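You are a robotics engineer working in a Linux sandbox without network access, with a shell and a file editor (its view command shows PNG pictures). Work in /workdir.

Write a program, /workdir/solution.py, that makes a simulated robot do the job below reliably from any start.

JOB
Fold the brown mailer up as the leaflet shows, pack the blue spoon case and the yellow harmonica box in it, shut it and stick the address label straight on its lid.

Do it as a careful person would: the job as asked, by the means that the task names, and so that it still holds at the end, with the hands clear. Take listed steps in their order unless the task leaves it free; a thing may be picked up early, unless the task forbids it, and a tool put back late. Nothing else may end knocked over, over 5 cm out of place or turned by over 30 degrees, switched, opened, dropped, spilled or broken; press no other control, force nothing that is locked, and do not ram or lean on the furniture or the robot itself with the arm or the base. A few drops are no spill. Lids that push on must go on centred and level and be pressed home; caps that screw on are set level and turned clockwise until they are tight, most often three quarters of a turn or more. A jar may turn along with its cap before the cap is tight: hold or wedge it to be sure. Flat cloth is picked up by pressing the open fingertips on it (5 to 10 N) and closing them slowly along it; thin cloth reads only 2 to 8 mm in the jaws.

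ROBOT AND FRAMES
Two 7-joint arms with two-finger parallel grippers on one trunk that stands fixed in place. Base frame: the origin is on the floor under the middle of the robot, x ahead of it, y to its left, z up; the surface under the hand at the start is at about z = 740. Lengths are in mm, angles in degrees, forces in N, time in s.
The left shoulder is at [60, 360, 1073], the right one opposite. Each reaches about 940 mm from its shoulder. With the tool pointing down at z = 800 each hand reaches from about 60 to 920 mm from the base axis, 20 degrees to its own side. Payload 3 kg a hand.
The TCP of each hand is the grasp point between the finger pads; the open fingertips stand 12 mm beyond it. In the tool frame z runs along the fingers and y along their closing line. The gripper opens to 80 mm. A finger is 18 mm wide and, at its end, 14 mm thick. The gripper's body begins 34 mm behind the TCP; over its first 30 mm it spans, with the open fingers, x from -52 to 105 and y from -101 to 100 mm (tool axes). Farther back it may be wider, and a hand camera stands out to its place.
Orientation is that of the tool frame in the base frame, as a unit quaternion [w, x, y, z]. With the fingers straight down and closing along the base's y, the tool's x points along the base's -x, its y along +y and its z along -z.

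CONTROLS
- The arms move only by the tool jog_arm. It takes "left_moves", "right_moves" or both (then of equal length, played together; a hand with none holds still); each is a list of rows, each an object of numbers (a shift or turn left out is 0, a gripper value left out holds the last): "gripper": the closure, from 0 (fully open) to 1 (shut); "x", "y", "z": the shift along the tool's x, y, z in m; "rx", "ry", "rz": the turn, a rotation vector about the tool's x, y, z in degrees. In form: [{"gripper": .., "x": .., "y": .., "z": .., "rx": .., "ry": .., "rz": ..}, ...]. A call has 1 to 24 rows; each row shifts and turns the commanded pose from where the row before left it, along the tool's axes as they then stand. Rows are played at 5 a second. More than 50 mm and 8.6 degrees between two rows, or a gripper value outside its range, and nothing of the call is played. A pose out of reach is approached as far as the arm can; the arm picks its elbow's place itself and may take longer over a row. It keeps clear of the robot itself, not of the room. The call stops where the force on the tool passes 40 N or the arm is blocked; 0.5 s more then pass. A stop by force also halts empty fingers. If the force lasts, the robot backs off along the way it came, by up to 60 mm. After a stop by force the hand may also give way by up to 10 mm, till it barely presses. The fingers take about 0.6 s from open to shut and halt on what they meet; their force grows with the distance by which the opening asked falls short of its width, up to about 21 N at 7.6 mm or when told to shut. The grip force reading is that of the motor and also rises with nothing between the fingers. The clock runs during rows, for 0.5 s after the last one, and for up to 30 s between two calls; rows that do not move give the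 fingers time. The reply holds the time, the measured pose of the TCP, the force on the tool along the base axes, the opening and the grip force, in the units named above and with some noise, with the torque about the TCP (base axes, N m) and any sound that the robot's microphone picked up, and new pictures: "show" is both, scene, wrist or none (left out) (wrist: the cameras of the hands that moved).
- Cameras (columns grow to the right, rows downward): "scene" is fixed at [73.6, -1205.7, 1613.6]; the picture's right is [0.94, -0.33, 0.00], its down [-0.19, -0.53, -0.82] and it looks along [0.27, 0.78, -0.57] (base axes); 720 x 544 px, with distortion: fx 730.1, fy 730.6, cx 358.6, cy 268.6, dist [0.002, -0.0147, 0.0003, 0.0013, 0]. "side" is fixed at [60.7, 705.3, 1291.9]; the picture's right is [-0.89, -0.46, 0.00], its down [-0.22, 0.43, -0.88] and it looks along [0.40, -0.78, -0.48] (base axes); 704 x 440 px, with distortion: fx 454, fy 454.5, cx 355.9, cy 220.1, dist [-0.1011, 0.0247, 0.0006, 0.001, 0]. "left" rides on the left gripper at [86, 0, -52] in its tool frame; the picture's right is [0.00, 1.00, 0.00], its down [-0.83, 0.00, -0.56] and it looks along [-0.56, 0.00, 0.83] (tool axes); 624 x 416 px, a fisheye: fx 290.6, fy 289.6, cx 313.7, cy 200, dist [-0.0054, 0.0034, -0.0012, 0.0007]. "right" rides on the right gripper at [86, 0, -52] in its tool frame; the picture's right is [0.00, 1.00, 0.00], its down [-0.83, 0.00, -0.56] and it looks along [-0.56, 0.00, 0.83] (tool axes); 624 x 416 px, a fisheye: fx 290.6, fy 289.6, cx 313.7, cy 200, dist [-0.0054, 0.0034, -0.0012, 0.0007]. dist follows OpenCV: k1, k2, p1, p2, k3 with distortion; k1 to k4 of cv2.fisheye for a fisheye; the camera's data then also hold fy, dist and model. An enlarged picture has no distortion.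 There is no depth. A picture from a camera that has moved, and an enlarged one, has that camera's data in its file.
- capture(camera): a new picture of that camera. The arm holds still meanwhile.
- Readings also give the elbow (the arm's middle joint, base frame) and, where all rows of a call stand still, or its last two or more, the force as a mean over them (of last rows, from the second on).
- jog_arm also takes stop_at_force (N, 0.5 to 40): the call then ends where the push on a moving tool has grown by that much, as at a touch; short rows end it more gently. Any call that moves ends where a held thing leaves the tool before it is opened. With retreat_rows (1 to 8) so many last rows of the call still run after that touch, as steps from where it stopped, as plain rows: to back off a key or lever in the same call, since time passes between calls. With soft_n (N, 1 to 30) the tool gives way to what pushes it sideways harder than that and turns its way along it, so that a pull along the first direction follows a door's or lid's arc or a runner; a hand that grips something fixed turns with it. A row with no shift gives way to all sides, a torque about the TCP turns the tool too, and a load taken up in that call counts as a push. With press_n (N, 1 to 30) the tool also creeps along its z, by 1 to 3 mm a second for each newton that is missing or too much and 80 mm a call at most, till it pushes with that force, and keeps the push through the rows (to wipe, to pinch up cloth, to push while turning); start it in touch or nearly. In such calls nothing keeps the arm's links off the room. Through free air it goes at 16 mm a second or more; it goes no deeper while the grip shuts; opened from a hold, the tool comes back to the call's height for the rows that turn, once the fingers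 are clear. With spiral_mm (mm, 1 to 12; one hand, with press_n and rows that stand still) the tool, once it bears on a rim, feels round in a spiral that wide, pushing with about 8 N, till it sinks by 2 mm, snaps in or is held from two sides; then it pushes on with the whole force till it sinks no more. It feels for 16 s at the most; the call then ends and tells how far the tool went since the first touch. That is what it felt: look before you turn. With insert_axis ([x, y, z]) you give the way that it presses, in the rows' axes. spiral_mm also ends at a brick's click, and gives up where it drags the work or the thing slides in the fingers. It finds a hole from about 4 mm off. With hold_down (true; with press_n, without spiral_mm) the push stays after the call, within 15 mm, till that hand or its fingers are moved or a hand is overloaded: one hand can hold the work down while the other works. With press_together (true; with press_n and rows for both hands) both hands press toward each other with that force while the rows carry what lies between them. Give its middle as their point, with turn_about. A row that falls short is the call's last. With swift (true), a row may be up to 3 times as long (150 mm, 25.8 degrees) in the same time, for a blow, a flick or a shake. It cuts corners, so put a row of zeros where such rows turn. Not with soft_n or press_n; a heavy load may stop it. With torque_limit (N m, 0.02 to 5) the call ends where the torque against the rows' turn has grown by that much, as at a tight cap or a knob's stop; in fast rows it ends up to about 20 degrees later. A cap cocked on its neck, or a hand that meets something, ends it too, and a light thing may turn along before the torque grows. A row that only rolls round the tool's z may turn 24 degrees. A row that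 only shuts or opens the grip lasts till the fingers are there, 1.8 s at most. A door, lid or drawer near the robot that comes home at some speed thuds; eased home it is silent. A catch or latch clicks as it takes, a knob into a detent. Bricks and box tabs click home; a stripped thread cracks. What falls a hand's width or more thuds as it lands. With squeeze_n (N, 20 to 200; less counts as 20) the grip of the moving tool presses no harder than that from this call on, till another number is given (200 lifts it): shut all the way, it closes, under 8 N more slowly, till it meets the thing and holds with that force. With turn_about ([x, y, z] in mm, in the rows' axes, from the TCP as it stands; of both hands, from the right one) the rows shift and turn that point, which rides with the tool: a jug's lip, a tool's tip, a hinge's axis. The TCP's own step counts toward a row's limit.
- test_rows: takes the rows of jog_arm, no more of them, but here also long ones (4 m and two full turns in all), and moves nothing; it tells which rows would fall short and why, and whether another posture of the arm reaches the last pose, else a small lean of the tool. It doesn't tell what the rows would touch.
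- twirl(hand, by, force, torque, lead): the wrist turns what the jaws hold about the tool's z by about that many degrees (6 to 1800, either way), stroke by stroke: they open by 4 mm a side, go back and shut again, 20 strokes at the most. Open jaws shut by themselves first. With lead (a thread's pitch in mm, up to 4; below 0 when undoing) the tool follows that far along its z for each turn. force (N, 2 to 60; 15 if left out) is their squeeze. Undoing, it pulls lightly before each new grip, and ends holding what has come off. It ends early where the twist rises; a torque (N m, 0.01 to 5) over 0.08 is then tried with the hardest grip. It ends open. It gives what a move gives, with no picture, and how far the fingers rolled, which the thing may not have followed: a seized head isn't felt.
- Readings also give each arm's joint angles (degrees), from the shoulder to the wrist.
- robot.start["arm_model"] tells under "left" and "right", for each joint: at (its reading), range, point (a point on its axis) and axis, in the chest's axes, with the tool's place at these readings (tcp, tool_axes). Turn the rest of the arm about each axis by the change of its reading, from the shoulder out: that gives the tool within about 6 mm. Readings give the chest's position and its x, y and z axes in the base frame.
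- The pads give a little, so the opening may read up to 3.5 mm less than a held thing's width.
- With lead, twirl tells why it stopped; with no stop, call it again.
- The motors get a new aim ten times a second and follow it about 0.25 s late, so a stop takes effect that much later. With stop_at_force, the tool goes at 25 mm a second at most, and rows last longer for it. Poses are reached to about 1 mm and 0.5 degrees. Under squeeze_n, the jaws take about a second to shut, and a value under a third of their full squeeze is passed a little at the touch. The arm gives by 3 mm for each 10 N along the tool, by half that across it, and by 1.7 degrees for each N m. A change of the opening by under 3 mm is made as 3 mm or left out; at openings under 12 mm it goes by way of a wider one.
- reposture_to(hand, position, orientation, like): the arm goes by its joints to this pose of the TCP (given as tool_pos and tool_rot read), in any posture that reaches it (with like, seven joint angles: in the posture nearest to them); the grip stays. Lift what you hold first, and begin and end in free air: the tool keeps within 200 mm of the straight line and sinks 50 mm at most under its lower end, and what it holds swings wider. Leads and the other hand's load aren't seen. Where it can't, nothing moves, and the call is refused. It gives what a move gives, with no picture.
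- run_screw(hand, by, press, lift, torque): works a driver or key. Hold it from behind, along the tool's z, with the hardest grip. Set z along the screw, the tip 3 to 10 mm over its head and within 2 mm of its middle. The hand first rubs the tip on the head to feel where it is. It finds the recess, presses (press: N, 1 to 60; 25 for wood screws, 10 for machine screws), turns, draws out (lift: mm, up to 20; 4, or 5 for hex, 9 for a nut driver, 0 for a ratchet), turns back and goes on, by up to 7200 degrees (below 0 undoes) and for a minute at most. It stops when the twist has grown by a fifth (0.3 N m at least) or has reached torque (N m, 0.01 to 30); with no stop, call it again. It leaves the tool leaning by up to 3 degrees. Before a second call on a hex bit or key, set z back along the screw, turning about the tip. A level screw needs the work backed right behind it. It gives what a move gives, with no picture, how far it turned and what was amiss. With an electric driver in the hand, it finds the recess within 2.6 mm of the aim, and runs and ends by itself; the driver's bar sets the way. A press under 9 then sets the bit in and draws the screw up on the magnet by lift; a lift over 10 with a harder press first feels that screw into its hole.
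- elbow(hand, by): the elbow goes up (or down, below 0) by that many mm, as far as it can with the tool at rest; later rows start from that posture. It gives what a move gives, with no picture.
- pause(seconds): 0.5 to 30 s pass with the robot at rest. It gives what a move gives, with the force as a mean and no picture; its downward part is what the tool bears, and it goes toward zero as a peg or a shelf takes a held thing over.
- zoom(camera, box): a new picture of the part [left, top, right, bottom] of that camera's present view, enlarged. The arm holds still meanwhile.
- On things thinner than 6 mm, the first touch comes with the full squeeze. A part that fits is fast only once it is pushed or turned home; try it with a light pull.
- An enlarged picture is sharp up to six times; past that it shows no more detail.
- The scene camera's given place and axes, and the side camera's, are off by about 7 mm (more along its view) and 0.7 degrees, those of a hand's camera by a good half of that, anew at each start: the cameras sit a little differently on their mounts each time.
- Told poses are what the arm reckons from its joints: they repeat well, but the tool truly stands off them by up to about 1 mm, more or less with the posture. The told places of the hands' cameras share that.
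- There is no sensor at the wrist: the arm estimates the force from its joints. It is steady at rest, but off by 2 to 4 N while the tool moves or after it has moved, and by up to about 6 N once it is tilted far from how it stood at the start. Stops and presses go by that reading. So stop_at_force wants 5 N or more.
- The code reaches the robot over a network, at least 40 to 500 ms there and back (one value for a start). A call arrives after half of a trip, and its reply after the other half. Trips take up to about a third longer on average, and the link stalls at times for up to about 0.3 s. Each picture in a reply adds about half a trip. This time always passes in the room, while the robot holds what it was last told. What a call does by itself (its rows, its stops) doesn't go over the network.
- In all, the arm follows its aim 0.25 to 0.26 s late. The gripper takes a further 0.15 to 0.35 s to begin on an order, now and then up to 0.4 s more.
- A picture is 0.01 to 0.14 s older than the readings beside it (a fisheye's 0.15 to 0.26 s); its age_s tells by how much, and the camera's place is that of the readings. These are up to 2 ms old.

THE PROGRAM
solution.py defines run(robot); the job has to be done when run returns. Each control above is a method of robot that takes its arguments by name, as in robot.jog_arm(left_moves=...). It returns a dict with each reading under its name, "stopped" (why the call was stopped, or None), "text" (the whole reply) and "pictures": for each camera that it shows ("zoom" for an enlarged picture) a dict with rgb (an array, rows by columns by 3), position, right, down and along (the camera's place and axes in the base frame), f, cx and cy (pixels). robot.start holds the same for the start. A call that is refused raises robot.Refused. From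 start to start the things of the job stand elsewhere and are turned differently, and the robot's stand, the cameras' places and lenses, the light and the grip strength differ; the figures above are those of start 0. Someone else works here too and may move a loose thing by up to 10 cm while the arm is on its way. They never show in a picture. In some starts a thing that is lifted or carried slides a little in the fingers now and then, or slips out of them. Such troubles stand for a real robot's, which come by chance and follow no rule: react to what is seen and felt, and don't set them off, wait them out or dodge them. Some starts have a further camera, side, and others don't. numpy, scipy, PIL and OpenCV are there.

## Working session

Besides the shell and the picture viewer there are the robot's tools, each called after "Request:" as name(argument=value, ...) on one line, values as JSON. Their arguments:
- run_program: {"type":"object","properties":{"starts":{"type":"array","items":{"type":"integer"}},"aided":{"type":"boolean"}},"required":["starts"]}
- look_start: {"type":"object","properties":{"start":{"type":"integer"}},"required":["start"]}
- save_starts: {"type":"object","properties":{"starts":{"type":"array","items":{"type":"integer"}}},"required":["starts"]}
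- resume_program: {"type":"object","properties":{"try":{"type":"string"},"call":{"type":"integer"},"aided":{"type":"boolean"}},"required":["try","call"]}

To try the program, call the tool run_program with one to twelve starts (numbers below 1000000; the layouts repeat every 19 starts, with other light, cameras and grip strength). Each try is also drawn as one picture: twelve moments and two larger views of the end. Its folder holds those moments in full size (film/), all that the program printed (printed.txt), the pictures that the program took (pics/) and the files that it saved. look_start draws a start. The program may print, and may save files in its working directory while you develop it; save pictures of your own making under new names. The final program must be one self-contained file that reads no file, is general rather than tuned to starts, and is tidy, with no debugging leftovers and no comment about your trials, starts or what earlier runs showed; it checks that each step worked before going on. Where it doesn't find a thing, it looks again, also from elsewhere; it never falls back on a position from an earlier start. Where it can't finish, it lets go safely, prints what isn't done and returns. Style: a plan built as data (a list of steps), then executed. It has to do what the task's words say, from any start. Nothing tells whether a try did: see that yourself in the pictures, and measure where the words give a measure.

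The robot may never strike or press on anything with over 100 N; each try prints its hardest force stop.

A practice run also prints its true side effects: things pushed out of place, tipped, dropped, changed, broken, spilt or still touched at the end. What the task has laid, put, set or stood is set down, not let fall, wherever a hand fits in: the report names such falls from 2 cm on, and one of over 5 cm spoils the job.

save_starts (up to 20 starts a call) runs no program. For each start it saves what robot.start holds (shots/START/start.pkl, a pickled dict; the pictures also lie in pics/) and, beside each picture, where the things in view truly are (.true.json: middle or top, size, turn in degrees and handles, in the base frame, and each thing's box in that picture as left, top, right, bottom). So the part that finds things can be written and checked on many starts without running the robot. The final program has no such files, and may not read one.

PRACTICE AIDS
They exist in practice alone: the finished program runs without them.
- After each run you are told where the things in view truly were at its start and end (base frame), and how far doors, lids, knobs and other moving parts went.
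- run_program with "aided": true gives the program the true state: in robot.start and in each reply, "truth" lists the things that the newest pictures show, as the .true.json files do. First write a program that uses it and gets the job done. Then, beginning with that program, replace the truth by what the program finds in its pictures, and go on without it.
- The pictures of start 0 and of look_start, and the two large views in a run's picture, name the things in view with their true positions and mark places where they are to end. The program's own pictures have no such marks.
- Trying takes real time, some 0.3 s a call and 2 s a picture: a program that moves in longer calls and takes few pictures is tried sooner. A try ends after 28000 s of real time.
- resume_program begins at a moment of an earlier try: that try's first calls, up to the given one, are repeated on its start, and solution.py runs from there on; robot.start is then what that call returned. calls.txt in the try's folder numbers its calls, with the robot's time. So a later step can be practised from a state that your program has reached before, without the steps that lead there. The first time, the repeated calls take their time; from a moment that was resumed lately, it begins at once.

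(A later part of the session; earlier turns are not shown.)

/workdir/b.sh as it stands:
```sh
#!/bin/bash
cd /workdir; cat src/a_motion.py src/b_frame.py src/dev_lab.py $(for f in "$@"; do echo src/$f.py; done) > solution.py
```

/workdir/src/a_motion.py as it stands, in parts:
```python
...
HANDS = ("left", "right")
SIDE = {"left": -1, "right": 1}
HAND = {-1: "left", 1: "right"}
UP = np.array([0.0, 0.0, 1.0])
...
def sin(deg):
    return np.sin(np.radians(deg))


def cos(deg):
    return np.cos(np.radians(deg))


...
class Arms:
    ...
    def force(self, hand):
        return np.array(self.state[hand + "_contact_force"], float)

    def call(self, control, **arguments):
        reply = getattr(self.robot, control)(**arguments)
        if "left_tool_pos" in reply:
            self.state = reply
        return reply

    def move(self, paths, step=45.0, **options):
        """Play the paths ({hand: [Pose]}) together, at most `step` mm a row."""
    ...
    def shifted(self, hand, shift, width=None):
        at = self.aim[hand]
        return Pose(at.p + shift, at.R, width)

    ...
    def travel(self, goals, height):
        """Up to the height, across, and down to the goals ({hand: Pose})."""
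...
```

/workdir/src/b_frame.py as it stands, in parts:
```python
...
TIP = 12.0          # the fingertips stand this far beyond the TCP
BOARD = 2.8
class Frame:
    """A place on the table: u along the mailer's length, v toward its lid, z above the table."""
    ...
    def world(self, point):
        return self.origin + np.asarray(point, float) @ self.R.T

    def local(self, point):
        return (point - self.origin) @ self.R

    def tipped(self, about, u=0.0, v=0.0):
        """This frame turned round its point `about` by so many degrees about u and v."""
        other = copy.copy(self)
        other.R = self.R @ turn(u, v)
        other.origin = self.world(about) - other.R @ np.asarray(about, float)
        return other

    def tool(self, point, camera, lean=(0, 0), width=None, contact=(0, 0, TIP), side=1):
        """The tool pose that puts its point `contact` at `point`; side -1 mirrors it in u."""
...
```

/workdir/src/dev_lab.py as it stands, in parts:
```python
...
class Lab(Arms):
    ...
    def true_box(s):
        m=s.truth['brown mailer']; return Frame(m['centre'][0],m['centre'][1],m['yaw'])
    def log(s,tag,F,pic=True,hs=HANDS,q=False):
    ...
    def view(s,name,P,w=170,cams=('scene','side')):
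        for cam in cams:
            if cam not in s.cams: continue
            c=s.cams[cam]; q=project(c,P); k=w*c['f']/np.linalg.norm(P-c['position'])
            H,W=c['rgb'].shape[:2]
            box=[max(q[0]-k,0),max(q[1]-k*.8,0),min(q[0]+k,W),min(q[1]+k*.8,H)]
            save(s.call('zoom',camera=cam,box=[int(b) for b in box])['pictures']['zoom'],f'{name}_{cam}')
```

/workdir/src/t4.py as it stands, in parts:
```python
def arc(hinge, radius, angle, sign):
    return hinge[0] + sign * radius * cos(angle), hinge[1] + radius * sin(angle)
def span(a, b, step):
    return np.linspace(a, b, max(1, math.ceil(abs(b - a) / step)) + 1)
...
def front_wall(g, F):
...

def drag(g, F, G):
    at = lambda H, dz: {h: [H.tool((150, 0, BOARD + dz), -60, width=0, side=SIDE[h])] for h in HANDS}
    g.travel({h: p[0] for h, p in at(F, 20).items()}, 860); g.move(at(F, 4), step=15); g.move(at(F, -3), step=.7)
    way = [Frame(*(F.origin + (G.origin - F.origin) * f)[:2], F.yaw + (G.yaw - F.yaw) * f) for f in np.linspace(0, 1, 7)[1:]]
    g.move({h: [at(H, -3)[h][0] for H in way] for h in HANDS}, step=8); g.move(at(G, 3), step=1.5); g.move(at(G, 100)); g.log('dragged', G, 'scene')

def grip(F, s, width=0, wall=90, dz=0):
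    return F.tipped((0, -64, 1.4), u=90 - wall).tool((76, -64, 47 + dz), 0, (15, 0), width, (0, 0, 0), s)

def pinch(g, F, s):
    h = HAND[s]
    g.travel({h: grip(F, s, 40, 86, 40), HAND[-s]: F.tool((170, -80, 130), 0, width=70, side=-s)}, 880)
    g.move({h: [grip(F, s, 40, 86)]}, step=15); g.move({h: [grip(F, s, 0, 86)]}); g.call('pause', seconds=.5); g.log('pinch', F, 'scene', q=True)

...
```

View /tmp/v.png

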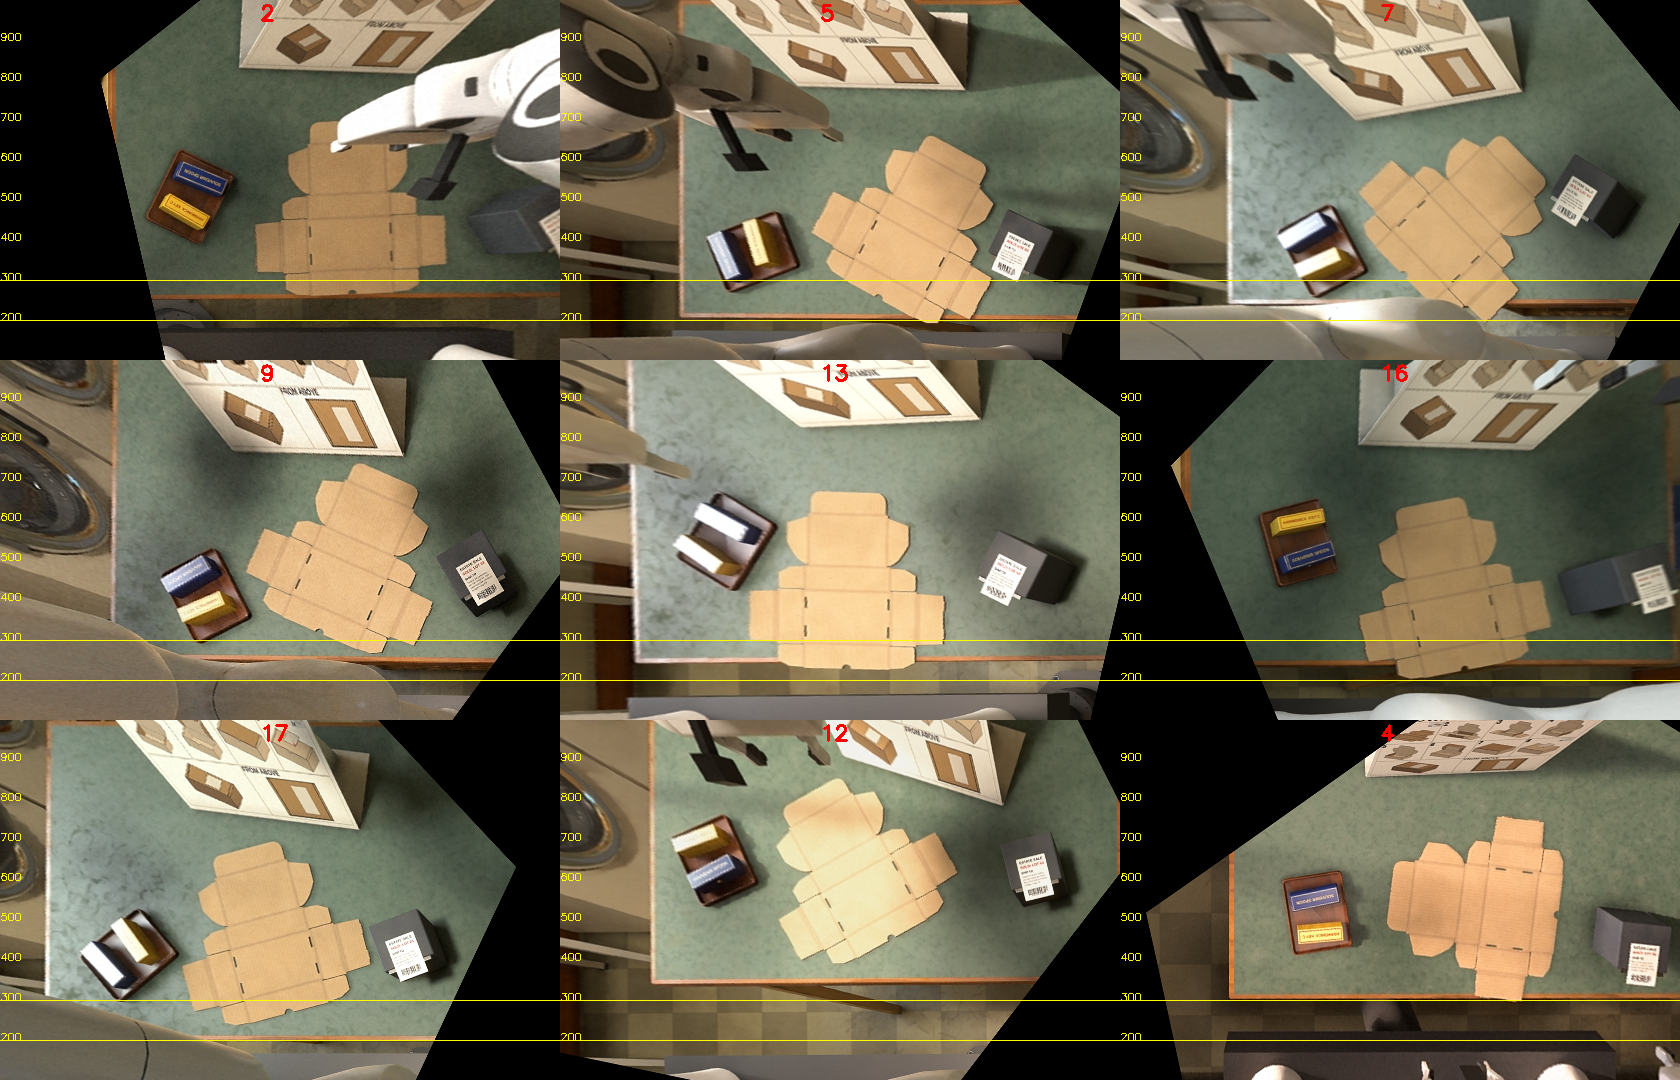

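```bash
cd /workdir && python3 - <<'E'
s=open('src/t4.py').read()
head=s[:s.index('def grip(')]
open('src/s1.py','w').write(head)
E
cat > src/t5.py <<'E'
def grip(F, s, width=0, wall=90, dz=0):
    return F.tipped((0, -64, 1.4), u=90 - wall).tool((76, -64, 47 + dz), 0, (15, 0), width, (0, 0, 0), s)

def pinch(g, F, s, other):
    h = HAND[s]
    g.travel({h: grip(F, s, 40, 84, 40), HAND[-s]: other}, 880)
    g.move({h: [grip(F, s, 40, 84)]}, step=15); g.move({h: [grip(F, s, 0, 84)]}); g.call('pause', seconds=.5); g.log('pinch', F, 'scene', q=True)

def back_wall(g, F, s):
    h, o = HAND[s], HAND[-s]
    P = lambda u, v, z, lean, cam=0: F.tool((u, v, z), cam, (lean * cos(cam), lean * sin(cam)), 0, side=s)
    G = lambda a: F.tipped((-s * 160, 0, 0), v=-s * a)
    g.move({h: [P(115, 270, 60, 25), P(112, 270, 14, 25)], o: [grip(G(7), -s), grip(G(15), -s)]}, step=15); g.log('roll', F, q=True)
    g.view('a', F.world((0, 160, 30)), 240)
    g.move({h: [P(84, 270, 16, 28), P(79, 270, 30, 38)]}, step=6)
    def A(e):
        v, z = arc((64, 1.4), 203, e, 1)
        return P(79, v + 18 * sin(e), z - 27, 38)
    g.move({h: [A(e) for e in span(16.5, 21, 1)], o: [grip(G(a), -s, 0, 112 - 1.5 * a) for a in (12.5, 10, 7.5, 5, 2.5, 0)]}); g.log('under', F)
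    g.move({h: [A(e) for e in span(21, 45, 1.5)]}); g.log('45', F)
    g.move({h: [A(e) for e in span(45, 68, 1.5)]}); g.log('68', F, q=True)
    g.view('b', F.world((0, 80, 110)), 240)
    v, z = arc((64, 1.4), 203, 68, 1)
    W = lambda a, lean=45: F.tool((-30, *arc((65, 1.4), 53, a, 1)), 90, (0, lean), 0, (-9, 0, TIP), s)
    g.move({h: [P(79 - 20 * f, v + 17 - 16 * f, z - 27 - 20 * f, 38 + 7 * f, 90 * f) for f in span(0, 1, .1)]}); g.log('yawed', F, q=True)
    g.move({h: [P(-10, 108, 70, 45, 90), W(62)]}, step=12); g.log('wedge', F, q=True)
    g.move({h: [W(a) for a in span(62, 102, 5)], o: [grip(F, -s, 0, a) for a in np.linspace(112, 90, 9)]}); g.log('100', F)
    g.move({h: [W(a) for a in span(102, 130, 4)]}); g.call('pause', seconds=3); g.log('130', F, q=True)
    g.view('c', F.world((0, 40, 110)), 240)
    g.move({h: [W(a) for a in span(124, 60, 8)] + [P(-30, 190, 60, 45, 90)]}); g.log('back', F)

def run(robot):
    g = Lab(robot); F = g.true_box()
    drag(g, F, Frame(425, -40, -90)); F = g.true_box()
    front_wall(g, F); F = g.true_box()
    pinch(g, F, -1, F.tool((115, 270, 100), 0, (25, 0), 0)); back_wall(g, F, 1)
E
./b.sh s1 t5 && python3 dev/dry.py 10 2>&1 | grep -v '^\[' | head -20
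```

```text
  DRY gap 26 (np.float64(16.45900928797988), 'hand', 'cam')
  DRY gap 27 (np.float64(18.93480479584379), 'hand', 'cam')
```

Request:
run_program(starts=[10], aided=true)

```text
start 10: the program crashed; ended at 12 s after 4 calls; force stops 1, the hardest at 40 N; side effects: sold box right side is still touched; sold box right roll is still touched; sold box right inner is still touched; picture: runs/036_start10/film.png
truly, at the start (base frame, mm): brown mailer middle [423.0, 22.0, 741.0], turned -108.0 degrees; blue spoon case middle [384.0, 392.0, 756.0], turned -146.0 degrees; brown mailer inside top [426.0, 20.0, 743.0], turned -108.0 degrees; yellow harmonica box middle [429.0, 317.0, 757.0], turned -153.0 degrees; address label middle [398.0, -409.0, 815.0], turned -118.0 degrees; sold tray middle [406.0, 354.0, 745.0], turned -149.0 degrees; mailer leaflet middle [856.0, -1.0, 873.0], turned -94.0 degrees; brown mailer tuck flap middle [683.0, -63.0, 741.0], turned to -0.0 degrees (shut 90.0, open 0.0); brown mailer right lid wing middle [566.0, -144.0, 741.0], turned to 0.0 degrees (shut 90.0, open 0.0); brown mailer left inner wall middle [484.0, 210.0, 741.0], turned to 0.0 degrees (shut 90.0, open 0.0); brown mailer lid middle [599.0, -35.0, 741.0], turned to 0.0 degrees (shut 90.0, open 0.0); brown mailer left wall top middle [474.0, 179.0, 741.0], turned to 0.0 degrees (shut 90.0, open 0.0); brown mailer left outer wall middle [463.0, 148.0, 741.0], turned to 0.0 degrees (shut 90.0, open 0.0); brown mailer left front ear middle [374.0, 172.0, 741.0], turned to -0.0 degrees (shut 90.0, open 0.0); brown mailer right back ear middle [471.0, -129.0, 741.0], turned to 0.0 degrees (shut 90.0, open 0.0); brown mailer back wall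 middle [512.0, -7.0, 741.0], turned to -0.0 degrees (shut 90.0, open 0.0)
truly, at the end (base frame, mm): brown mailer middle [425.0, -30.0, 742.0], turned -93.0 degrees; blue spoon case middle [384.0, 392.0, 756.0], turned -146.0 degrees; brown mailer inside top [429.0, -30.0, 743.0], turned -93.0 degrees; yellow harmonica box middle [429.0, 317.0, 757.0], turned -153.0 degrees; address label middle [398.0, -409.0, 815.0], turned -118.0 degrees; brown mailer right wall top middle [416.0, -195.0, 741.0], turned to 0.1 degrees (shut 90.0, open 0.0); brown mailer left outer wall middle [432.0, 103.0, 741.0], turned to -0.0 degrees (shut 90.0, open 0.0); brown mailer left wall top middle [433.0, 136.0, 742.0], turned to 0.4 degrees (shut 90.0, open 0.0); brown mailer right outer wall middle [418.0, -162.0, 741.0], turned to -0.0 degrees (shut 90.0, open 0.0); brown mailer right inner wall middle [415.0, -228.0, 742.0], turned to -0.0 degrees (shut 90.0, open 0.0); brown mailer left inner wall middle [435.0, 168.0, 742.0], turned to -0.0 degrees (shut 90.0, open 0.0); brown mailer left front ear middle [339.0, 103.0, 742.0], turned to 0.0 degrees (shut 90.0, open 0.0); brown mailer right back ear middle [510.0, -163.0, 742.0], turned to 0.0 degrees (shut 90.0, open 0.0); brown mailer left back ear middle [523.0, 94.0, 742.0], turned to 0.0 degrees (shut 90.0, open 0.0); brown mailer right front ear middle [326.0, -153.0, 742.0], turned to 0.0 degrees (shut 90.0, open 0.0); brown mailer front wall middle [332.0, -25.0, 742.0], turned to 0.1 degrees (shut 90.0, open 0.0)
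truly, parts that move: brown mailer tuck flap turns from 90 (shut) to 0 (open) degrees: -0 at the start, -0 to -0 on the way, -0 at the end; brown mailer right lid wing turns from 90 (shut) to 0 (open) degrees: 0 at the start, 0 to 0 on the way, 0 at the end; brown mailer left inner wall turns from 90 (shut) to 0 (open) degrees: 0 at the start, 0 to 0 on the way, -0 at the end; brown mailer lid turns from 90 (shut) to 0 (open) degrees: 0 at the start, 0 to 0 on the way, 0 at the end; brown mailer left wall top turns from 90 (shut) to 0 (open) degrees: 0 at the start, 0 to 0.4 on the way, 0.4 at the end; brown mailer left outer wall turns from 90 (shut) to 0 (open) degrees: 0 at the start, 0 to 0 on the way, -0 at the end; brown mailer left front ear turns from 90 (shut) to 0 (open) degrees: -0 at the start, -0 to -0 on the way, 0 at the end; brown mailer right back ear turns from 90 (shut) to 0 (open) degrees: 0 at the start, 0 to 0 on the way, 0 at the end
  TEXT[4] stopped in row 12 (right hand): the force on the tool passed its limit at 40 N (the readings are from after the stop); the commanded pose is now the measured one
Traceback (most recent call last):
  File "solution.py", line 304, in run
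    drag(g, F, Frame(425, -40, -90)); F = g.true_box()
    ~~~~^^^^^^^^^^^^^^^^^^^^^^^^^^^^
  File "solution.py", line 269, in drag
    g.move({h: [at(H, -3)[h][0] for H in way] for h in HANDS}, step=8); g.move(at(G, 3), step=1.5); g.move(at(G, 100)); g.log('dragged', G, 'scene')
    ~~~~~~^^^^^^^^^^^^^^^^^^^^^^^^^^^^^^^^^^^^^^^^^^^^^^^^^^^^^^^^^^^^
  File "solution.py", line 92, in move
    raise Trouble(reply["stopped"] or "an arm fell short of its pose")
<run_path>.Trouble: stopped in row 12 (right hand): the force on the tool passed its limit at 40 N (the readings are from after the stop); the commanded pose is now the measured one
```

```bash
cd /workdir && cat runs/036_start10/calls.txt | cut -c1-300; cat > src/t6.py <<'E'
def run(robot):
    g = Lab(robot); F = g.true_box(); G = Frame(425, -40, -90)
    at = lambda H, dz: {h: [H.tool((150, 0, BOARD + dz), -60, width=0, side=SIDE[h])] for h in HANDS}
    g.log('down', F, 0, q=True)
    g.aim = {h: at(F, -3)[h][0] for h in HANDS}
    for f in np.linspace(0, 1, 7)[1:]:
        H = Frame(*(F.origin + (G.origin - F.origin) * f)[:2], F.yaw + (G.yaw - F.yaw) * f)
        g.move(at(H, -3), step=8); g.log('d', H, 0, q=True)
def run(robot):
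    g = Lab(robot); F = g.true_box(); G = Frame(425, -40, -90)
    at = lambda H, dz: {h: [H.tool((150, 0, BOARD + dz), -60, width=0, side=SIDE[h])] for h in HANDS}
    g.travel({h: p[0] for h, p in at(F, 20).items()}, 860); g.move(at(F, 4), step=15); g.log('above', F, 0, q=True); g.move(at(F, -3), step=.7)
    g.log('down', F, 0, q=True)
    for f in np.linspace(0, 1, 7)[1:]:
        H = Frame(*(F.origin + (G.origin - F.origin) * f)[:2], F.yaw + (G.yaw - F.yaw) * f)
        g.move(at(H, -3), step=8); g.log('d', H, 0, q=True)
E
./b.sh s1 t6
```

```text
1 3.9 s jog_arm
2 5.2 s jog_arm
3 8.1 s jog_arm
4 11.4 s jog_arm
```

Request:
run_program(starts=[10], aided=true)

```text
start 10: the program crashed; ended at 15 s after 8 calls; force stops 1, the hardest at 40 N; side effects: sold box right side is still touched; sold box right roll is still touched; sold box left side is still touched; picture: runs/037_start10/film.png
truly, at the start (base frame, mm): brown mailer middle [423.0, 22.0, 741.0], turned -108.0 degrees; blue spoon case middle [384.0, 392.0, 756.0], turned -146.0 degrees; brown mailer inside top [426.0, 20.0, 743.0], turned -108.0 degrees; yellow harmonica box middle [429.0, 317.0, 757.0], turned -153.0 degrees; address label middle [398.0, -409.0, 815.0], turned -118.0 degrees; sold tray middle [406.0, 354.0, 745.0], turned -149.0 degrees; mailer leaflet middle [856.0, -1.0, 873.0], turned -94.0 degrees; brown mailer tuck flap middle [683.0, -63.0, 741.0], turned to -0.0 degrees (shut 90.0, open 0.0); brown mailer right lid wing middle [566.0, -144.0, 741.0], turned to 0.0 degrees (shut 90.0, open 0.0); brown mailer left inner wall middle [484.0, 210.0, 741.0], turned to 0.0 degrees (shut 90.0, open 0.0); brown mailer lid middle [599.0, -35.0,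 741.0], turned to 0.0 degrees (shut 90.0, open 0.0); brown mailer left wall top middle [474.0, 179.0, 741.0], turned to 0.0 degrees (shut 90.0, open 0.0); brown mailer left outer wall middle [463.0, 148.0, 741.0], turned to 0.0 degrees (shut 90.0, open 0.0); brown mailer left front ear middle [374.0, 172.0, 741.0], turned to -0.0 degrees (shut 90.0, open 0.0); brown mailer right back ear middle [471.0, -129.0, 741.0], turned to 0.0 degrees (shut 90.0, open 0.0); brown mailer back wall middle [512.0, -7.0, 741.0], turned to -0.0 degrees (shut 90.0, open 0.0)
truly, at the end (base frame, mm): brown mailer middle [424.0, -20.0, 742.0], turned -96.0 degrees; blue spoon case middle [384.0, 392.0, 756.0], turned -146.0 degrees; brown mailer inside top [428.0, -20.0, 743.0], turned -96.0 degrees; yellow harmonica box middle [429.0, 317.0, 757.0], turned -153.0 degrees; address label middle [398.0, -409.0, 815.0], turned -118.0 degrees; brown mailer right wall top middle [408.0, -185.0, 742.0], turned to 0.1 degrees (shut 90.0, open 0.0); brown mailer left outer wall middle [437.0, 112.0, 742.0], turned to 0.0 degrees (shut 90.0, open 0.0); brown mailer left wall top middle [441.0, 145.0, 742.0], turned to 0.4 degrees (shut 90.0, open 0.0); brown mailer right outer wall middle [411.0, -152.0, 741.0], turned to -0.0 degrees (shut 90.0, open 0.0); brown mailer right inner wall middle [404.0, -217.0, 742.0], turned to 0.0 degrees (shut 90.0, open 0.0); brown mailer left inner wall middle [444.0, 177.0, 742.0], turned to -0.0 degrees (shut 90.0, open 0.0); brown mailer left front ear middle [345.0, 117.0, 742.0], turned to 0.0 degrees (shut 90.0, open 0.0); brown mailer right back ear middle [503.0, -157.0, 742.0], turned to 0.1 degrees (shut 90.0, open 0.0); brown mailer left back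 ear middle [529.0, 99.0, 742.0], turned to 0.1 degrees (shut 90.0, open 0.0); brown mailer right front ear middle [320.0, -139.0, 742.0], turned to 0.0 degrees (shut 90.0, open 0.0); brown mailer front wall middle [331.0, -11.0, 742.0], turned to 0.0 degrees (shut 90.0, open 0.0)
truly, parts that move: brown mailer tuck flap turns from 90 (shut) to 0 (open) degrees: -0 at the start, -0 to -0 on the way, -0 at the end; brown mailer right lid wing turns from 90 (shut) to 0 (open) degrees: 0 at the start, 0 to 0 on the way, 0 at the end; brown mailer left inner wall turns from 90 (shut) to 0 (open) degrees: 0 at the start, 0 to 0 on the way, -0 at the end; brown mailer lid turns from 90 (shut) to 0 (open) degrees: 0 at the start, 0 to 0 on the way, 0 at the end; brown mailer left wall top turns from 90 (shut) to 0 (open) degrees: 0 at the start, 0 to 0.4 on the way, 0.4 at the end; brown mailer left outer wall turns from 90 (shut) to 0 (open) degrees: 0 at the start, 0 to 0 on the way, 0 at the end; brown mailer left front ear turns from 90 (shut) to 0 (open) degrees: -0 at the start, -0 to -0 on the way, 0 at the end; brown mailer right back ear turns from 90 (shut) to 0 (open) degrees: 0 at the start, 0 to 0.1 on the way, 0.1 at the end
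[2] above  L[-150.1  -0.6  19.1] F[1 0 1] w0 q[16 25  6 143 -13 12 -13] R[150.3  0.3 18.6] F[-1 -1 3] w0 q[29 21  5 153 -14  6 36] box[0 0 1] -108 0 
[3] down   L[-150.1  0.2  16.1] F[0 -1 10] w0 q[17 26  6 143 -13 12 -13] R[150.6  0.2 15. ] F[3 -2 13] w0 q[30 22  4 153 -14  6 36] box[0 0 1] -108 0 
[4] d    L[-151.9  1.4  16.1] F[-5 1 10] w0 q[19 25  5 144 -12 12 -9] R[148.6 -0.9 15.3] F[-2 -2 12] w0 q[27 22  4 153 -16  5 32] box[-2 -1 1] -106 0 
[5] d    L[-151.2  1.2  16.1] F[-2 3 9] w0 q[21 25  5 144 -11 11 -6] R[149.1 -0.7 15.2] F[-3 -2 12] w0 q[24 22  5 153 -18  6 28] box[-3 0 1] -103 0 
[6] d    L[-151.4  1.7  16. ] F[-4 1 10] w0 q[24 25  4 144 -10 10 -2] R[148.9 -1.  15.2] F[-1 -3 13] w0 q[22 22  5 153 -19  6 24] box[-3 0 1] -100 0 
[7] d    L[-150.5  1.2  16.1] F[-4 -1 10] w0 q[26 25  4 145 -9 11  2] R[149.2 -0.7 15.1] F[-3 -3 14] w0 q[18 22  6 153 -20  6 20] box[-3 0 1] -97 0 
  TEXT[8] stopped in row 2 (right hand): the force on the tool passed its limit at 40 N (the readings are from after the stop); the commanded pose is now the measured one
Traceback (most recent call last):
  File "solution.py", line 286, in run
    g.move(at(H, -3), step=8); g.log('d', H, 0, q=True)
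    ~~~~~~^^^^^^^^^^^^^^^^^^^
  File "solution.py", line 92, in move
    raise Trouble(reply["stopped"] or "an arm fell short of its pose")
<run_path>.Trouble: stopped in row 2 (right hand): the force on the tool passed its limit at 40 N (the readings are from after the stop); the commanded pose is now the measured one
```

```bash
cd /workdir && cat > src/t6.py <<'E'
def run(robot):
    g = Lab(robot)
    for i, (u, v, w, cam) in enumerate([(132, 0, 0, -60), (132, 0, 0, -60), (198, 0, 0, -60), (198, 0, 0, -60), (132, 0, 30, 0), (132, 0, 30, 0), (150, 0, 0, -60), (150, 0, 0, -60)]):
        F = g.true_box(); G = Frame(425, -40, -90) if i % 2 == 0 else Frame(425, 20, -108)
        at = lambda H, dz: {h: [H.tool((u, v, BOARD + dz), cam, width=w, side=SIDE[h])] for h in HANDS}
        g.travel({h: p[0] for h, p in at(F, 20).items()}, 790); g.move(at(F, 4), step=15); g.move(at(F, -3), step=.7)
        way = [Frame(*(F.origin + (G.origin - F.origin) * f)[:2], F.yaw + (G.yaw - F.yaw) * f) for f in np.linspace(0, 1, 7)[1:]]
        try:
            g.move({h: [at(H, -3)[h][0] for H in way] for h in HANDS}, step=8)
        except Trouble as e:
            print(g.state['text'][:900].replace('\n', '|') if i < 0 else '')
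        g.log(f'{u} {w}', G, 0)
        g.move({h: [g.shifted(h, UP * 8)] for h in HANDS}, step=2); g.call('capture', camera='scene')
E
./b.sh s1 t6
```

```text
(no output)
```

Request:
run_program(starts=[10], aided=true)

```text
start 10: the program ran to its end; ended at 92 s after 48 calls; force stops 4, the hardest at 40 N; side effects: none; picture: runs/038_start10/film.png
truly, at the start (base frame, mm): brown mailer middle [423.0, 22.0, 741.0], turned -108.0 degrees; blue spoon case middle [384.0, 392.0, 756.0], turned -146.0 degrees; brown mailer inside top [426.0, 20.0, 743.0], turned -108.0 degrees; yellow harmonica box middle [429.0, 317.0, 757.0], turned -153.0 degrees; address label middle [398.0, -409.0, 815.0], turned -118.0 degrees; sold tray middle [406.0, 354.0, 745.0], turned -149.0 degrees; mailer leaflet middle [856.0, -1.0, 873.0], turned -94.0 degrees; brown mailer tuck flap middle [683.0, -63.0, 741.0], turned to -0.0 degrees (shut 90.0, open 0.0); brown mailer right lid wing middle [566.0, -144.0, 741.0], turned to 0.0 degrees (shut 90.0, open 0.0); brown mailer left inner wall middle [484.0, 210.0, 741.0], turned to 0.0 degrees (shut 90.0, open 0.0); brown mailer lid middle [599.0, -35.0, 741.0], turned to 0.0 degrees (shut 90.0, open 0.0); brown mailer left wall top middle [474.0, 179.0, 741.0], turned to 0.0 degrees (shut 90.0, open 0.0); brown mailer left outer wall middle [463.0, 148.0, 741.0], turned to 0.0 degrees (shut 90.0, open 0.0); brown mailer left front ear middle [374.0, 172.0, 741.0], turned to -0.0 degrees (shut 90.0, open 0.0); brown mailer right back ear middle [471.0, -129.0, 741.0], turned to 0.0 degrees (shut 90.0, open 0.0); brown mailer back wall middle [512.0, -7.0, 741.0], turned to -0.0 degrees (shut 90.0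, open 0.0)
truly, at the end (base frame, mm): brown mailer middle [426.0, -27.0, 742.0], turned -94.0 degrees; blue spoon case middle [384.0, 392.0, 756.0], turned -146.0 degrees; brown mailer inside top [430.0, -27.0, 743.0], turned -94.0 degrees; yellow harmonica box middle [429.0, 317.0, 757.0], turned -153.0 degrees; address label middle [398.0, -409.0, 815.0], turned -118.0 degrees; brown mailer left outer wall middle [435.0, 106.0, 742.0], turned to -0.0 degrees (shut 90.0, open 0.0); brown mailer right wall top middle [413.0, -192.0, 742.0], turned to 0.6 degrees (shut 90.0, open 0.0); brown mailer left wall top middle [438.0, 138.0, 742.0], turned to 0.3 degrees (shut 90.0, open 0.0); brown mailer right outer wall middle [416.0, -160.0, 742.0], turned to -0.0 degrees (shut 90.0, open 0.0); brown mailer right inner wall middle [411.0, -225.0, 742.0], turned to 0.1 degrees (shut 90.0, open 0.0); brown mailer left inner wall middle [440.0, 171.0, 742.0], turned to 0.1 degrees (shut 90.0, open 0.0); brown mailer left front ear middle [343.0, 108.0, 742.0], turned to 0.1 degrees (shut 90.0, open 0.0); brown mailer right back ear middle [508.0, -162.0, 742.0], turned to 0.1 degrees (shut 90.0, open 0.0); brown mailer left back ear middle [527.0, 94.0, 742.0], turned to 0.1 degrees (shut 90.0, open 0.0); brown mailer right front ear middle [324.0, -148.0, 742.0], turned to 0.1 degrees (shut 90.0, open 0.0); brown mailer front wall middle [333.0, -20.0, 742.0], turned to 0.1 degrees (shut 90.0, open 0.0)
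truly, parts that move: brown mailer tuck flap turns from 90 (shut) to 0 (open) degrees: -0 at the start, -0 to -0 on the way, -0 at the end; brown mailer right lid wing turns from 90 (shut) to 0 (open) degrees: 0 at the start, 0 to 0 on the way, 0 at the end; brown mailer left inner wall turns from 90 (shut) to 0 (open) degrees: 0 at the start, 0 to 0.2 on the way, 0.1 at the end; brown mailer lid turns from 90 (shut) to 0 (open) degrees: 0 at the start, 0 to 0 on the way, 0 at the end; brown mailer left wall top turns from 90 (shut) to 0 (open) degrees: 0 at the start, -0.2 to 0.6 on the way, 0.3 at the end; brown mailer left outer wall turns from 90 (shut) to 0 (open) degrees: 0 at the start, -0.1 to 0 on the way, -0 at the end; brown mailer left front ear turns from 90 (shut) to 0 (open) degrees: -0 at the start, -0 to 0.1 on the way, 0.1 at the end; brown mailer right back ear turns from 90 (shut) to 0 (open) degrees: 0 at the start, 0 to 0.1 on the way, 0.1 at the end
  TEXT[4] stopped in row 5 (right hand): the force on the tool passed its limit at 40 N (the readings are from after the stop); the commanded pose is now the measured one

[4] 132 0  L[-176.5  31.4  16.2] F[2 -2 1] w0 R[79.1 -33.2 15.3] F[0 0 4] w10 box[-48 -1  2] -104 0 
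[10] 132 0  L[-131.   0.2  16. ] F[4 -1 9] w0 R[132.4  1.4 15.2] F[5 3 11] w0 box[2 2 1] -108 0 
  TEXT[16] stopped in row 2 (right hand): the force on the tool passed its limit at 40 N (the readings are from after the stop); the commanded pose is now the measured one

[16] 198 0  L[-244.6  62.3  16.5] F[-1 -2 0] w0 R[132.1 -57.8 15.5] F[-1 -1 5] w0 box[-56  0  2] -107 0 
[22] 198 0  L[-196.9  -1.1  15.9] F[2 -4 13] w0 R[199.5  1.4 15.3] F[6 5 12] w0 box[2 2 2] -108 0 
[28] 132 30  L[-133.1  0.2  15.9] F[-5 1 11] w30 R[130.7 -1.4 15.1] F[-4 -2 15] w30 box[-7 0 1] -94 0 
  TEXT[34] stopped in row 6 (right hand): the force on the tool passed its limit at 40 N (the readings are from after the stop); the commanded pose is now the measured one

[34] 132 30  L[-93.9 -11.2 16.3] F[1 0 0] w30 R[165.1 33.5 15.4] F[0 -1 4] w30 box[36 14 2] -97 0 
[40] 150 0  L[-149.7  2.1  16. ] F[-2 3 10] w0 R[149.5  0.6 15.3] F[0 -3 13] w0 box[-2 1 1] -91 0 
  TEXT[46] stopped in row 5 (left hand): the force on the tool passed its limit at 40 N (the readings are from after the stop); the commanded pose is now the measured one

[46] 150 0  L[-100.5 -20.9  16.2] F[2 -1 1] w0 R[190.3 51.  15.6] F[0 0 1] w0 box[45 15 1] -94 0
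```

```bash
cd /workdir && cat > src/t6.py <<'E'
def run(robot):
    g = Lab(robot)
    for i, (N, step) in enumerate([(5, 8)] * 6 + [(5, 16)] * 4 + [(10, 4)] * 2 + [(10, 16)] * 4):
        u, v, w, cam = 132, 0, 0, -60
        F = g.true_box(); G = Frame(425, -40, -90) if i % 2 == 0 else Frame(425, 20, -108)
        dz = {h: 3 for h in HANDS}
        at = lambda H, d=0: {h: [H.tool((u, v, BOARD + dz[h] + d), cam, width=w, side=SIDE[h])] for h in HANDS}
        g.travel({h: p[0] for h, p in at(F, 5).items()}, 770); g.move(at(F), step=3)
        f0 = {h: g.force(h)[2] for h in HANDS}
        dz = {h: -1 for h in HANDS}; g.move(at(F), step=.8)
        for k in range(2):
            for h in HANDS: dz[h] += (g.force(h)[2] - f0[h] - N) / 3.3
            g.move(at(F), step=.8)
        way = [Frame(*(F.origin + (G.origin - F.origin) * f)[:2], F.yaw + (G.yaw - F.yaw) * f) for f in np.linspace(0, 1, 7)[1:]]
        try:
            g.move({h: [at(H)[h][0] for H in way] for h in HANDS}, step=step)
        except Trouble as e:
            pass
        g.move({h: [g.shifted(h, UP * 8)] for h in HANDS}, step=2); g.call('capture', camera='scene')
        print(N, step, np.round(list(dz.values()), 1), G.local(g.true_box().origin), g.true_box().yaw - G.yaw)
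E
./b.sh s1 t6
```

```text
(no output)
```

Request:
run_program(starts=[10], aided=true)

```text
start 10: the program ran to its end; ended at 211 s after 128 calls; force stops 2, the hardest at 40 N; side effects: none; picture: runs/039_start10/film.png
truly, at the start (base frame, mm): brown mailer middle [423.0, 22.0, 741.0], turned -108.0 degrees; blue spoon case middle [384.0, 392.0, 756.0], turned -146.0 degrees; brown mailer inside top [426.0, 20.0, 743.0], turned -108.0 degrees; yellow harmonica box middle [429.0, 317.0, 757.0], turned -153.0 degrees; address label middle [398.0, -409.0, 815.0], turned -118.0 degrees; sold tray middle [406.0, 354.0, 745.0], turned -149.0 degrees; mailer leaflet middle [856.0, -1.0, 873.0], turned -94.0 degrees; brown mailer tuck flap middle [683.0, -63.0, 741.0], turned to -0.0 degrees (shut 90.0, open 0.0); brown mailer right lid wing middle [566.0, -144.0, 741.0], turned to 0.0 degrees (shut 90.0, open 0.0); brown mailer left inner wall middle [484.0, 210.0, 741.0], turned to 0.0 degrees (shut 90.0, open 0.0); brown mailer lid middle [599.0, -35.0, 741.0], turned to 0.0 degrees (shut 90.0, open 0.0); brown mailer left wall top middle [474.0, 179.0, 741.0], turned to 0.0 degrees (shut 90.0, open 0.0); brown mailer left outer wall middle [463.0, 148.0, 741.0], turned to 0.0 degrees (shut 90.0, open 0.0); brown mailer left front ear middle [374.0, 172.0, 741.0], turned to -0.0 degrees (shut 90.0, open 0.0); brown mailer right back ear middle [471.0, -129.0, 741.0], turned to 0.0 degrees (shut 90.0, open 0.0); brown mailer back wall middle [512.0, -7.0, 741.0], turned to -0.0 degrees (shut 90.0, open 0.0)
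truly, at the end (base frame, mm): brown mailer middle [425.0, 17.0, 741.0], turned -107.0 degrees; blue spoon case middle [384.0, 392.0, 756.0], turned -146.0 degrees; brown mailer inside top [429.0, 16.0, 743.0], turned -107.0 degrees; yellow harmonica box middle [429.0, 317.0, 757.0], turned -153.0 degrees; address label middle [398.0, -409.0, 815.0], turned -118.0 degrees; brown mailer left outer wall middle [464.0, 144.0, 741.0], turned to -0.0 degrees (shut 90.0, open 0.0); brown mailer right outer wall middle [387.0, -110.0, 742.0], turned to 0.0 degrees (shut 90.0, open 0.0); brown mailer left wall top middle [474.0, 176.0, 742.0], turned to 0.7 degrees (shut 90.0, open 0.0); brown mailer right wall top middle [377.0, -142.0, 742.0], turned to 0.9 degrees (shut 90.0, open 0.0); brown mailer left inner wall middle [483.0, 206.0, 742.0], turned to 0.0 degrees (shut 90.0, open 0.0); brown mailer right inner wall middle [367.0, -173.0, 742.0], turned to -0.0 degrees (shut 90.0, open 0.0); brown mailer right front ear middle [300.0, -79.0, 742.0], turned to 0.1 degrees (shut 90.0, open 0.0); brown mailer left back ear middle [551.0, 113.0, 742.0], turned to 0.2 degrees (shut 90.0, open 0.0); brown mailer left front ear middle [375.0, 167.0, 742.0], turned to 0.1 degrees (shut 90.0, open 0.0); brown mailer right back ear middle [476.0, -133.0, 742.0], turned to 0.1 degrees (shut 90.0, open 0.0); brown mailer front wall middle [336.0, 44.0, 742.0], turned to 0.1 degrees (shut 90.0, open 0.0)
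truly, parts that move: brown mailer tuck flap turns from 90 (shut) to 0 (open) degrees: -0 at the start, -0 to -0 on the way, -0 at the end; brown mailer right lid wing turns from 90 (shut) to 0 (open) degrees: 0 at the start, 0 to 0 on the way, 0 at the end; brown mailer left inner wall turns from 90 (shut) to 0 (open) degrees: 0 at the start, 0 to 0 on the way, 0 at the end; brown mailer lid turns from 90 (shut) to 0 (open) degrees: 0 at the start, 0 to 0 on the way, 0 at the end; brown mailer left wall top turns from 90 (shut) to 0 (open) degrees: 0 at the start, 0 to 0.7 on the way, 0.7 at the end; brown mailer left outer wall turns from 90 (shut) to 0 (open) degrees: 0 at the start, 0 to 0 on the way, -0 at the end; brown mailer left front ear turns from 90 (shut) to 0 (open) degrees: -0 at the start, -0 to 0.1 on the way, 0.1 at the end; brown mailer right back ear turns from 90 (shut) to 0 (open) degrees: 0 at the start, 0 to 0.1 on the way, 0.1 at the end
5 8 [-1.  -1.1] [-6.  0.  0.] -2.0
5 8 [-0.5  0.2] [8.  7.8 0. ] 4.0
5 8 [-1.4 -1.8] [-5.  2.  0.] -1.0
5 8 [-1.5 -0.8] [4.5 5.7 0. ] 3.0
5 8 [-1.5 -0.4] [-5. -1.  0.] -2.0
5 8 [-1.2 -0.7] [4.5 5.7 0. ] 2.0
5 16 [-0.9 -0.8] [-11.   2.   0.] -4.0
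5 16 [-1.2 -0.9] [6.7 5.3 0. ] 3.0
5 16 [-0.9 -0.5] [-6.  1.  0.] -3.0
5 16 [-1.1 -1. ] [8.3 3.7 0. ] 3.0
10 4 [-2.2 -3.4] [-5.  1.  0.] -1.0
10 4 [-1.3 -3.2] [3.5 2.2 0. ] 2.0
  TEXT[102] stopped in row 4 (left hand): the force on the tool passed its limit at 40 N (the readings are from after the stop); the commanded pose is now the measured one
10 16 [-2.7 -2.1] [-42.   4.   0.] -13.0
10 16 [-2.6 -2.4] [1.9 0.6 0. ] 1.0
  TEXT[118] stopped in row 4 (right hand): the force on the tool passed its limit at 40 N (the readings are from after the stop); the commanded pose is now the measured one
10 16 [-2.8 -2.5] [-36.   1.   0.] -12.0
10 16 [-2.7 -3.2] [2.9 0.9 0. ] 1.0
```

```bash
cd /workdir && python3 - <<'E'
s=open('src/s1.py').read()
s=s[:s.index('def drag(')]+'''def drag(g, F, G):
    dz = {h: 3 for h in HANDS}
    at = lambda H, d=0: {h: [H.tool((132, 0, BOARD + dz[h] + d), -60, width=0, side=SIDE[h])] for h in HANDS}
    g.travel({h: p[0] for h, p in at(F, 15).items()}, 860); g.move(at(F), step=6)
    f0 = {h: g.force(h)[2] for h in HANDS}
    dz = {h: -1 for h in HANDS}; g.move(at(F), step=.8)
    for k in range(2):
        for h in HANDS: dz[h] += (g.force(h)[2] - f0[h] - 5) / 3.3
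        g.move(at(F), step=.8)
    way = [Frame(*(F.origin + (G.origin - F.origin) * f)[:2], F.yaw + (G.yaw - F.yaw) * f) for f in np.linspace(0, 1.1, 7)[1:]]
    g.move({h: [at(H)[h][0] for H in way] for h in HANDS}, step=8); g.move(at(way[-1], 5), step=1.5); g.move(at(way[-1], 100)); g.log('dragged', G, 'scene')

'''
open('src/s1.py','w').write(s)
E
./b.sh s1 t5
```

```text
(no output)
```

Request:
run_program(starts=[10], aided=true)

```text
start 10: the program ran to its end; ended at 124 s after 70 calls; force stops 0; side effects: sold box front is still touched; picture: runs/040_start10/film.png
truly, at the start (base frame, mm): brown mailer middle [423.0, 22.0, 741.0], turned -108.0 degrees; blue spoon case middle [384.0, 392.0, 756.0], turned -146.0 degrees; brown mailer inside top [426.0, 20.0, 743.0], turned -108.0 degrees; yellow harmonica box middle [429.0, 317.0, 757.0], turned -153.0 degrees; address label middle [398.0, -409.0, 815.0], turned -118.0 degrees; sold tray middle [406.0, 354.0, 745.0], turned -149.0 degrees; mailer leaflet middle [856.0, -1.0, 873.0], turned -94.0 degrees; brown mailer tuck flap middle [683.0, -63.0, 741.0], turned to -0.0 degrees (shut 90.0, open 0.0); brown mailer right lid wing middle [566.0, -144.0, 741.0], turned to 0.0 degrees (shut 90.0, open 0.0); brown mailer left inner wall middle [484.0, 210.0, 741.0], turned to 0.0 degrees (shut 90.0, open 0.0); brown mailer lid middle [599.0, -35.0, 741.0], turned to 0.0 degrees (shut 90.0, open 0.0); brown mailer left wall top middle [474.0, 179.0, 741.0], turned to 0.0 degrees (shut 90.0, open 0.0); brown mailer left outer wall middle [463.0, 148.0, 741.0], turned to 0.0 degrees (shut 90.0, open 0.0); brown mailer left front ear middle [374.0, 172.0, 741.0], turned to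 -0.0 degrees (shut 90.0, open 0.0); brown mailer right back ear middle [471.0, -129.0, 741.0], turned to 0.0 degrees (shut 90.0, open 0.0); brown mailer back wall middle [512.0, -7.0, 741.0], turned to -0.0 degrees (shut 90.0, open 0.0)
truly, at the end (base frame, mm): brown mailer middle [429.0, -39.0, 742.0], turned -91.0 degrees; blue spoon case middle [384.0, 392.0, 756.0], turned -146.0 degrees; brown mailer inside top [433.0, -39.0, 743.0], turned -91.0 degrees; yellow harmonica box middle [429.0, 317.0, 757.0], turned -153.0 degrees; address label middle [398.0, -409.0, 815.0], turned -118.0 degrees; brown mailer left front ear middle [366.0, 91.0, 770.0], turned to -0.9 degrees (shut 90.0, open 0.0); brown mailer lid middle [560.0, -41.0, 841.0], turned to -13.2 degrees (shut 90.0, open 0.0); brown mailer front wall middle [364.0, -38.0, 771.0], turned to 89.8 degrees (shut 90.0, open 0.0); brown mailer left outer wall middle [431.0, 94.0, 742.0], turned to 0.3 degrees (shut 90.0, open 0.0); brown mailer left lid wing middle [563.0, 73.0, 842.0], turned to -1.0 degrees (shut 90.0, open 0.0); brown mailer tuck flap middle [617.0, -42.0, 909.0], turned to 1.1 degrees (shut 90.0, open 0.0); brown mailer left wall top middle [431.0, 127.0, 742.0], turned to 1.2 degrees (shut 90.0, open 0.0); brown mailer back wall middle [506.0, -40.0, 768.0], turned to 62.6 degrees (shut 90.0, open 0.0); brown mailer left inner wall middle [431.0, 159.0, 743.0], turned to 1.2 degrees (shut 90.0, open 0.0); brown mailer left back ear middle [507.0, 89.0, 767.0], turned to 1.0 degrees (shut 90.0, open 0.0); brown mailer right lid wing middle [560.0, -155.0, 842.0], turned to -1.2 degrees (shut 90.0, open 0.0)
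truly, parts that move: brown mailer tuck flap turns from 90 (shut) to 0 (open) degrees: -0 at the start, -0 to 4.5 on the way, 1.1 at the end; brown mailer right lid wing turns from 90 (shut) to 0 (open) degrees: 0 at the start, -6.3 to 0 on the way, -1.2 at the end; brown mailer left inner wall turns from 90 (shut) to 0 (open) degrees: 0 at the start, 0 to 4.7 on the way, 1.2 at the end; brown mailer lid turns from 90 (shut) to 0 (open) degrees: 0 at the start, -36 to 23.2 on the way, -13.2 at the end; brown mailer left wall top turns from 90 (shut) to 0 (open) degrees: 0 at the start, 0 to 5 on the way, 1.2 at the end; brown mailer left outer wall turns from 90 (shut) to 0 (open) degrees: 0 at the start, 0 to 2.2 on the way, 0.3 at the end; brown mailer left front ear turns from 90 (shut) to 0 (open) degrees: -0 at the start, -12.5 to 0.1 on the way, -0.9 at the end; brown mailer right back ear turns from 90 (shut) to 0 (open) degrees: 0 at the start, 0 to 0 on the way, 0 at the end
[9] dragged L[-125.6  -4.2 113.9] F[1 1 -2] w0 R[138.4  4.3 112.3] F[1 1 1] w0 box[-2 1 1] -91 0 
[12] down   L[-0.1 -140.  13.2] F[-2 -1 8] w0 R[-0.1 31.5 17.7] F[10 -3 18] w60 box[0 0 1] -91 0 
[22] lift   L[-0.9 -111.9  51.3] F[-1 -9 0] w0 R[-0.5 35.9 17.8] F[2 7 12] w60 box[0 6 1] -91 0 fwal=39
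[27] over   L[0.6 -41.8 35.6] F[-2 -2 10] w0 R[-0.2 34.3 18. ] F[5 3 14] w60 box[0 5 1] -91 0 lfear=-12 rfear=-12 fwal=141
[30] front  L[-0.4 -97.6 52.2] F[1 -1 1] w0 R[-0.1 30.6 26.4] F[4 0 2] w60 box[0 3 1] -91 0 lfear=-1 rfear=-1 fwal=81
[35] pinch  L[-76.5 -69.4 47.5] F[2 -1 1] w3 q[62  21  -5 143  90  5 -124] R[120. 269.1 111.3] F[0 1 2] w0 q[-21 43 38 106  1 34 -82] box[0 -1 2] -91 0 fwal=84
[38] roll   L[-91.2 -64.9 67.4] F[2 -1 0] w3 q[54  15  -7 147  99  22 -140] R[117.7 268.8 25.9] F[0 0 5] w0 q[-17 52 33 102 -2 27 -83] box[-6 -1 37] -91 12 rlwin=-6 liwal=5 lwtop=5 lowal=2 lbear=3 fwal=88
[44] under  L[-78.1 -47.5 44.4] F[-1 -2 2] w3 R[87.1 259.3 57.1] F[3 4 2] w0 box[-2 1 10] -89 7 rlwin=-2 liwal=1 lid=3 lwtop=1 lowal=1 bwal=4 lbear=1 fwal=120
[47] 45    L[-78.2 -49.  44.2] F[-1 -3 2] w3 R[88.7 222.2 129.4] F[6 9 3] w0 box[-2 -2 12] -90 10 lid=16 bwal=16 fwal=123
[50] 68    L[-78.4 -48.6 44.3] F[-2 -3 1] w3 q[54 24 -14 136 52 42 -92] R[87.6 156.6 173. ] F[3 3 2] w0 q[-48 36 66 131 12 24 -88] box[-3 -1 7] -89 4 lid=18 bwal=49 fwal=118
[55] yawed  L[-77.5 -48.5 44.4] F[1 -2 0] w3 q[54 24 -14 136 51 41 -92] R[60.2 150.7 153.7] F[8 3 9] w0 q[-17  61  56  78 -20 101 -138] box[-2 0 1] -90 0 tfla=4 lid=22 bwal=51 fwal=112
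[58] wedge  L[-77.5 -49.1 44. ] F[-1 -5 0] w3 q[54 24 -14 136 52 42 -92] R[-28.7 107.7 53.6] F[8 6 9] w0 q[-6  70  52  77 -22  90 -133] box[-1 -2 1] -90 0 tfla=1 lid=23 bwal=59 llwin=1
[61] 100   L[-76.7 -66.  47.8] F[-1 -6 3] w3 R[-30.6 70.1 56. ] F[6 5 3] w0 box[0 -3 2] -91 0 lid=7 bwal=98 fwal=91 llwin=-0
[65] 130   L[-76.5 -67.3 47.7] F[-3 -11  5] w3 q[60  20  -6 145  73  12 -109] R[-30.2 50.6 49.6] F[6 11 15] w0 q[-12  66  54  93 -22  81 -130] box[1 -4 1] -91 0 lid=-35 bwal=120 llwin=-1
  TEXT[68] right hand out of reach, approached as far as the arm can: row 12 (row 12: the arm is stretched; short by 10.0 mm and 0.0 degrees)
[70] back   L[-76.1 -64.5 47.5] F[-1 -2 4] w3 R[-30.4 187.5 66.4] F[3 0 3] w0 box[1 0 2] -91 0 lid=-13 bwal=63 fwal=90
```

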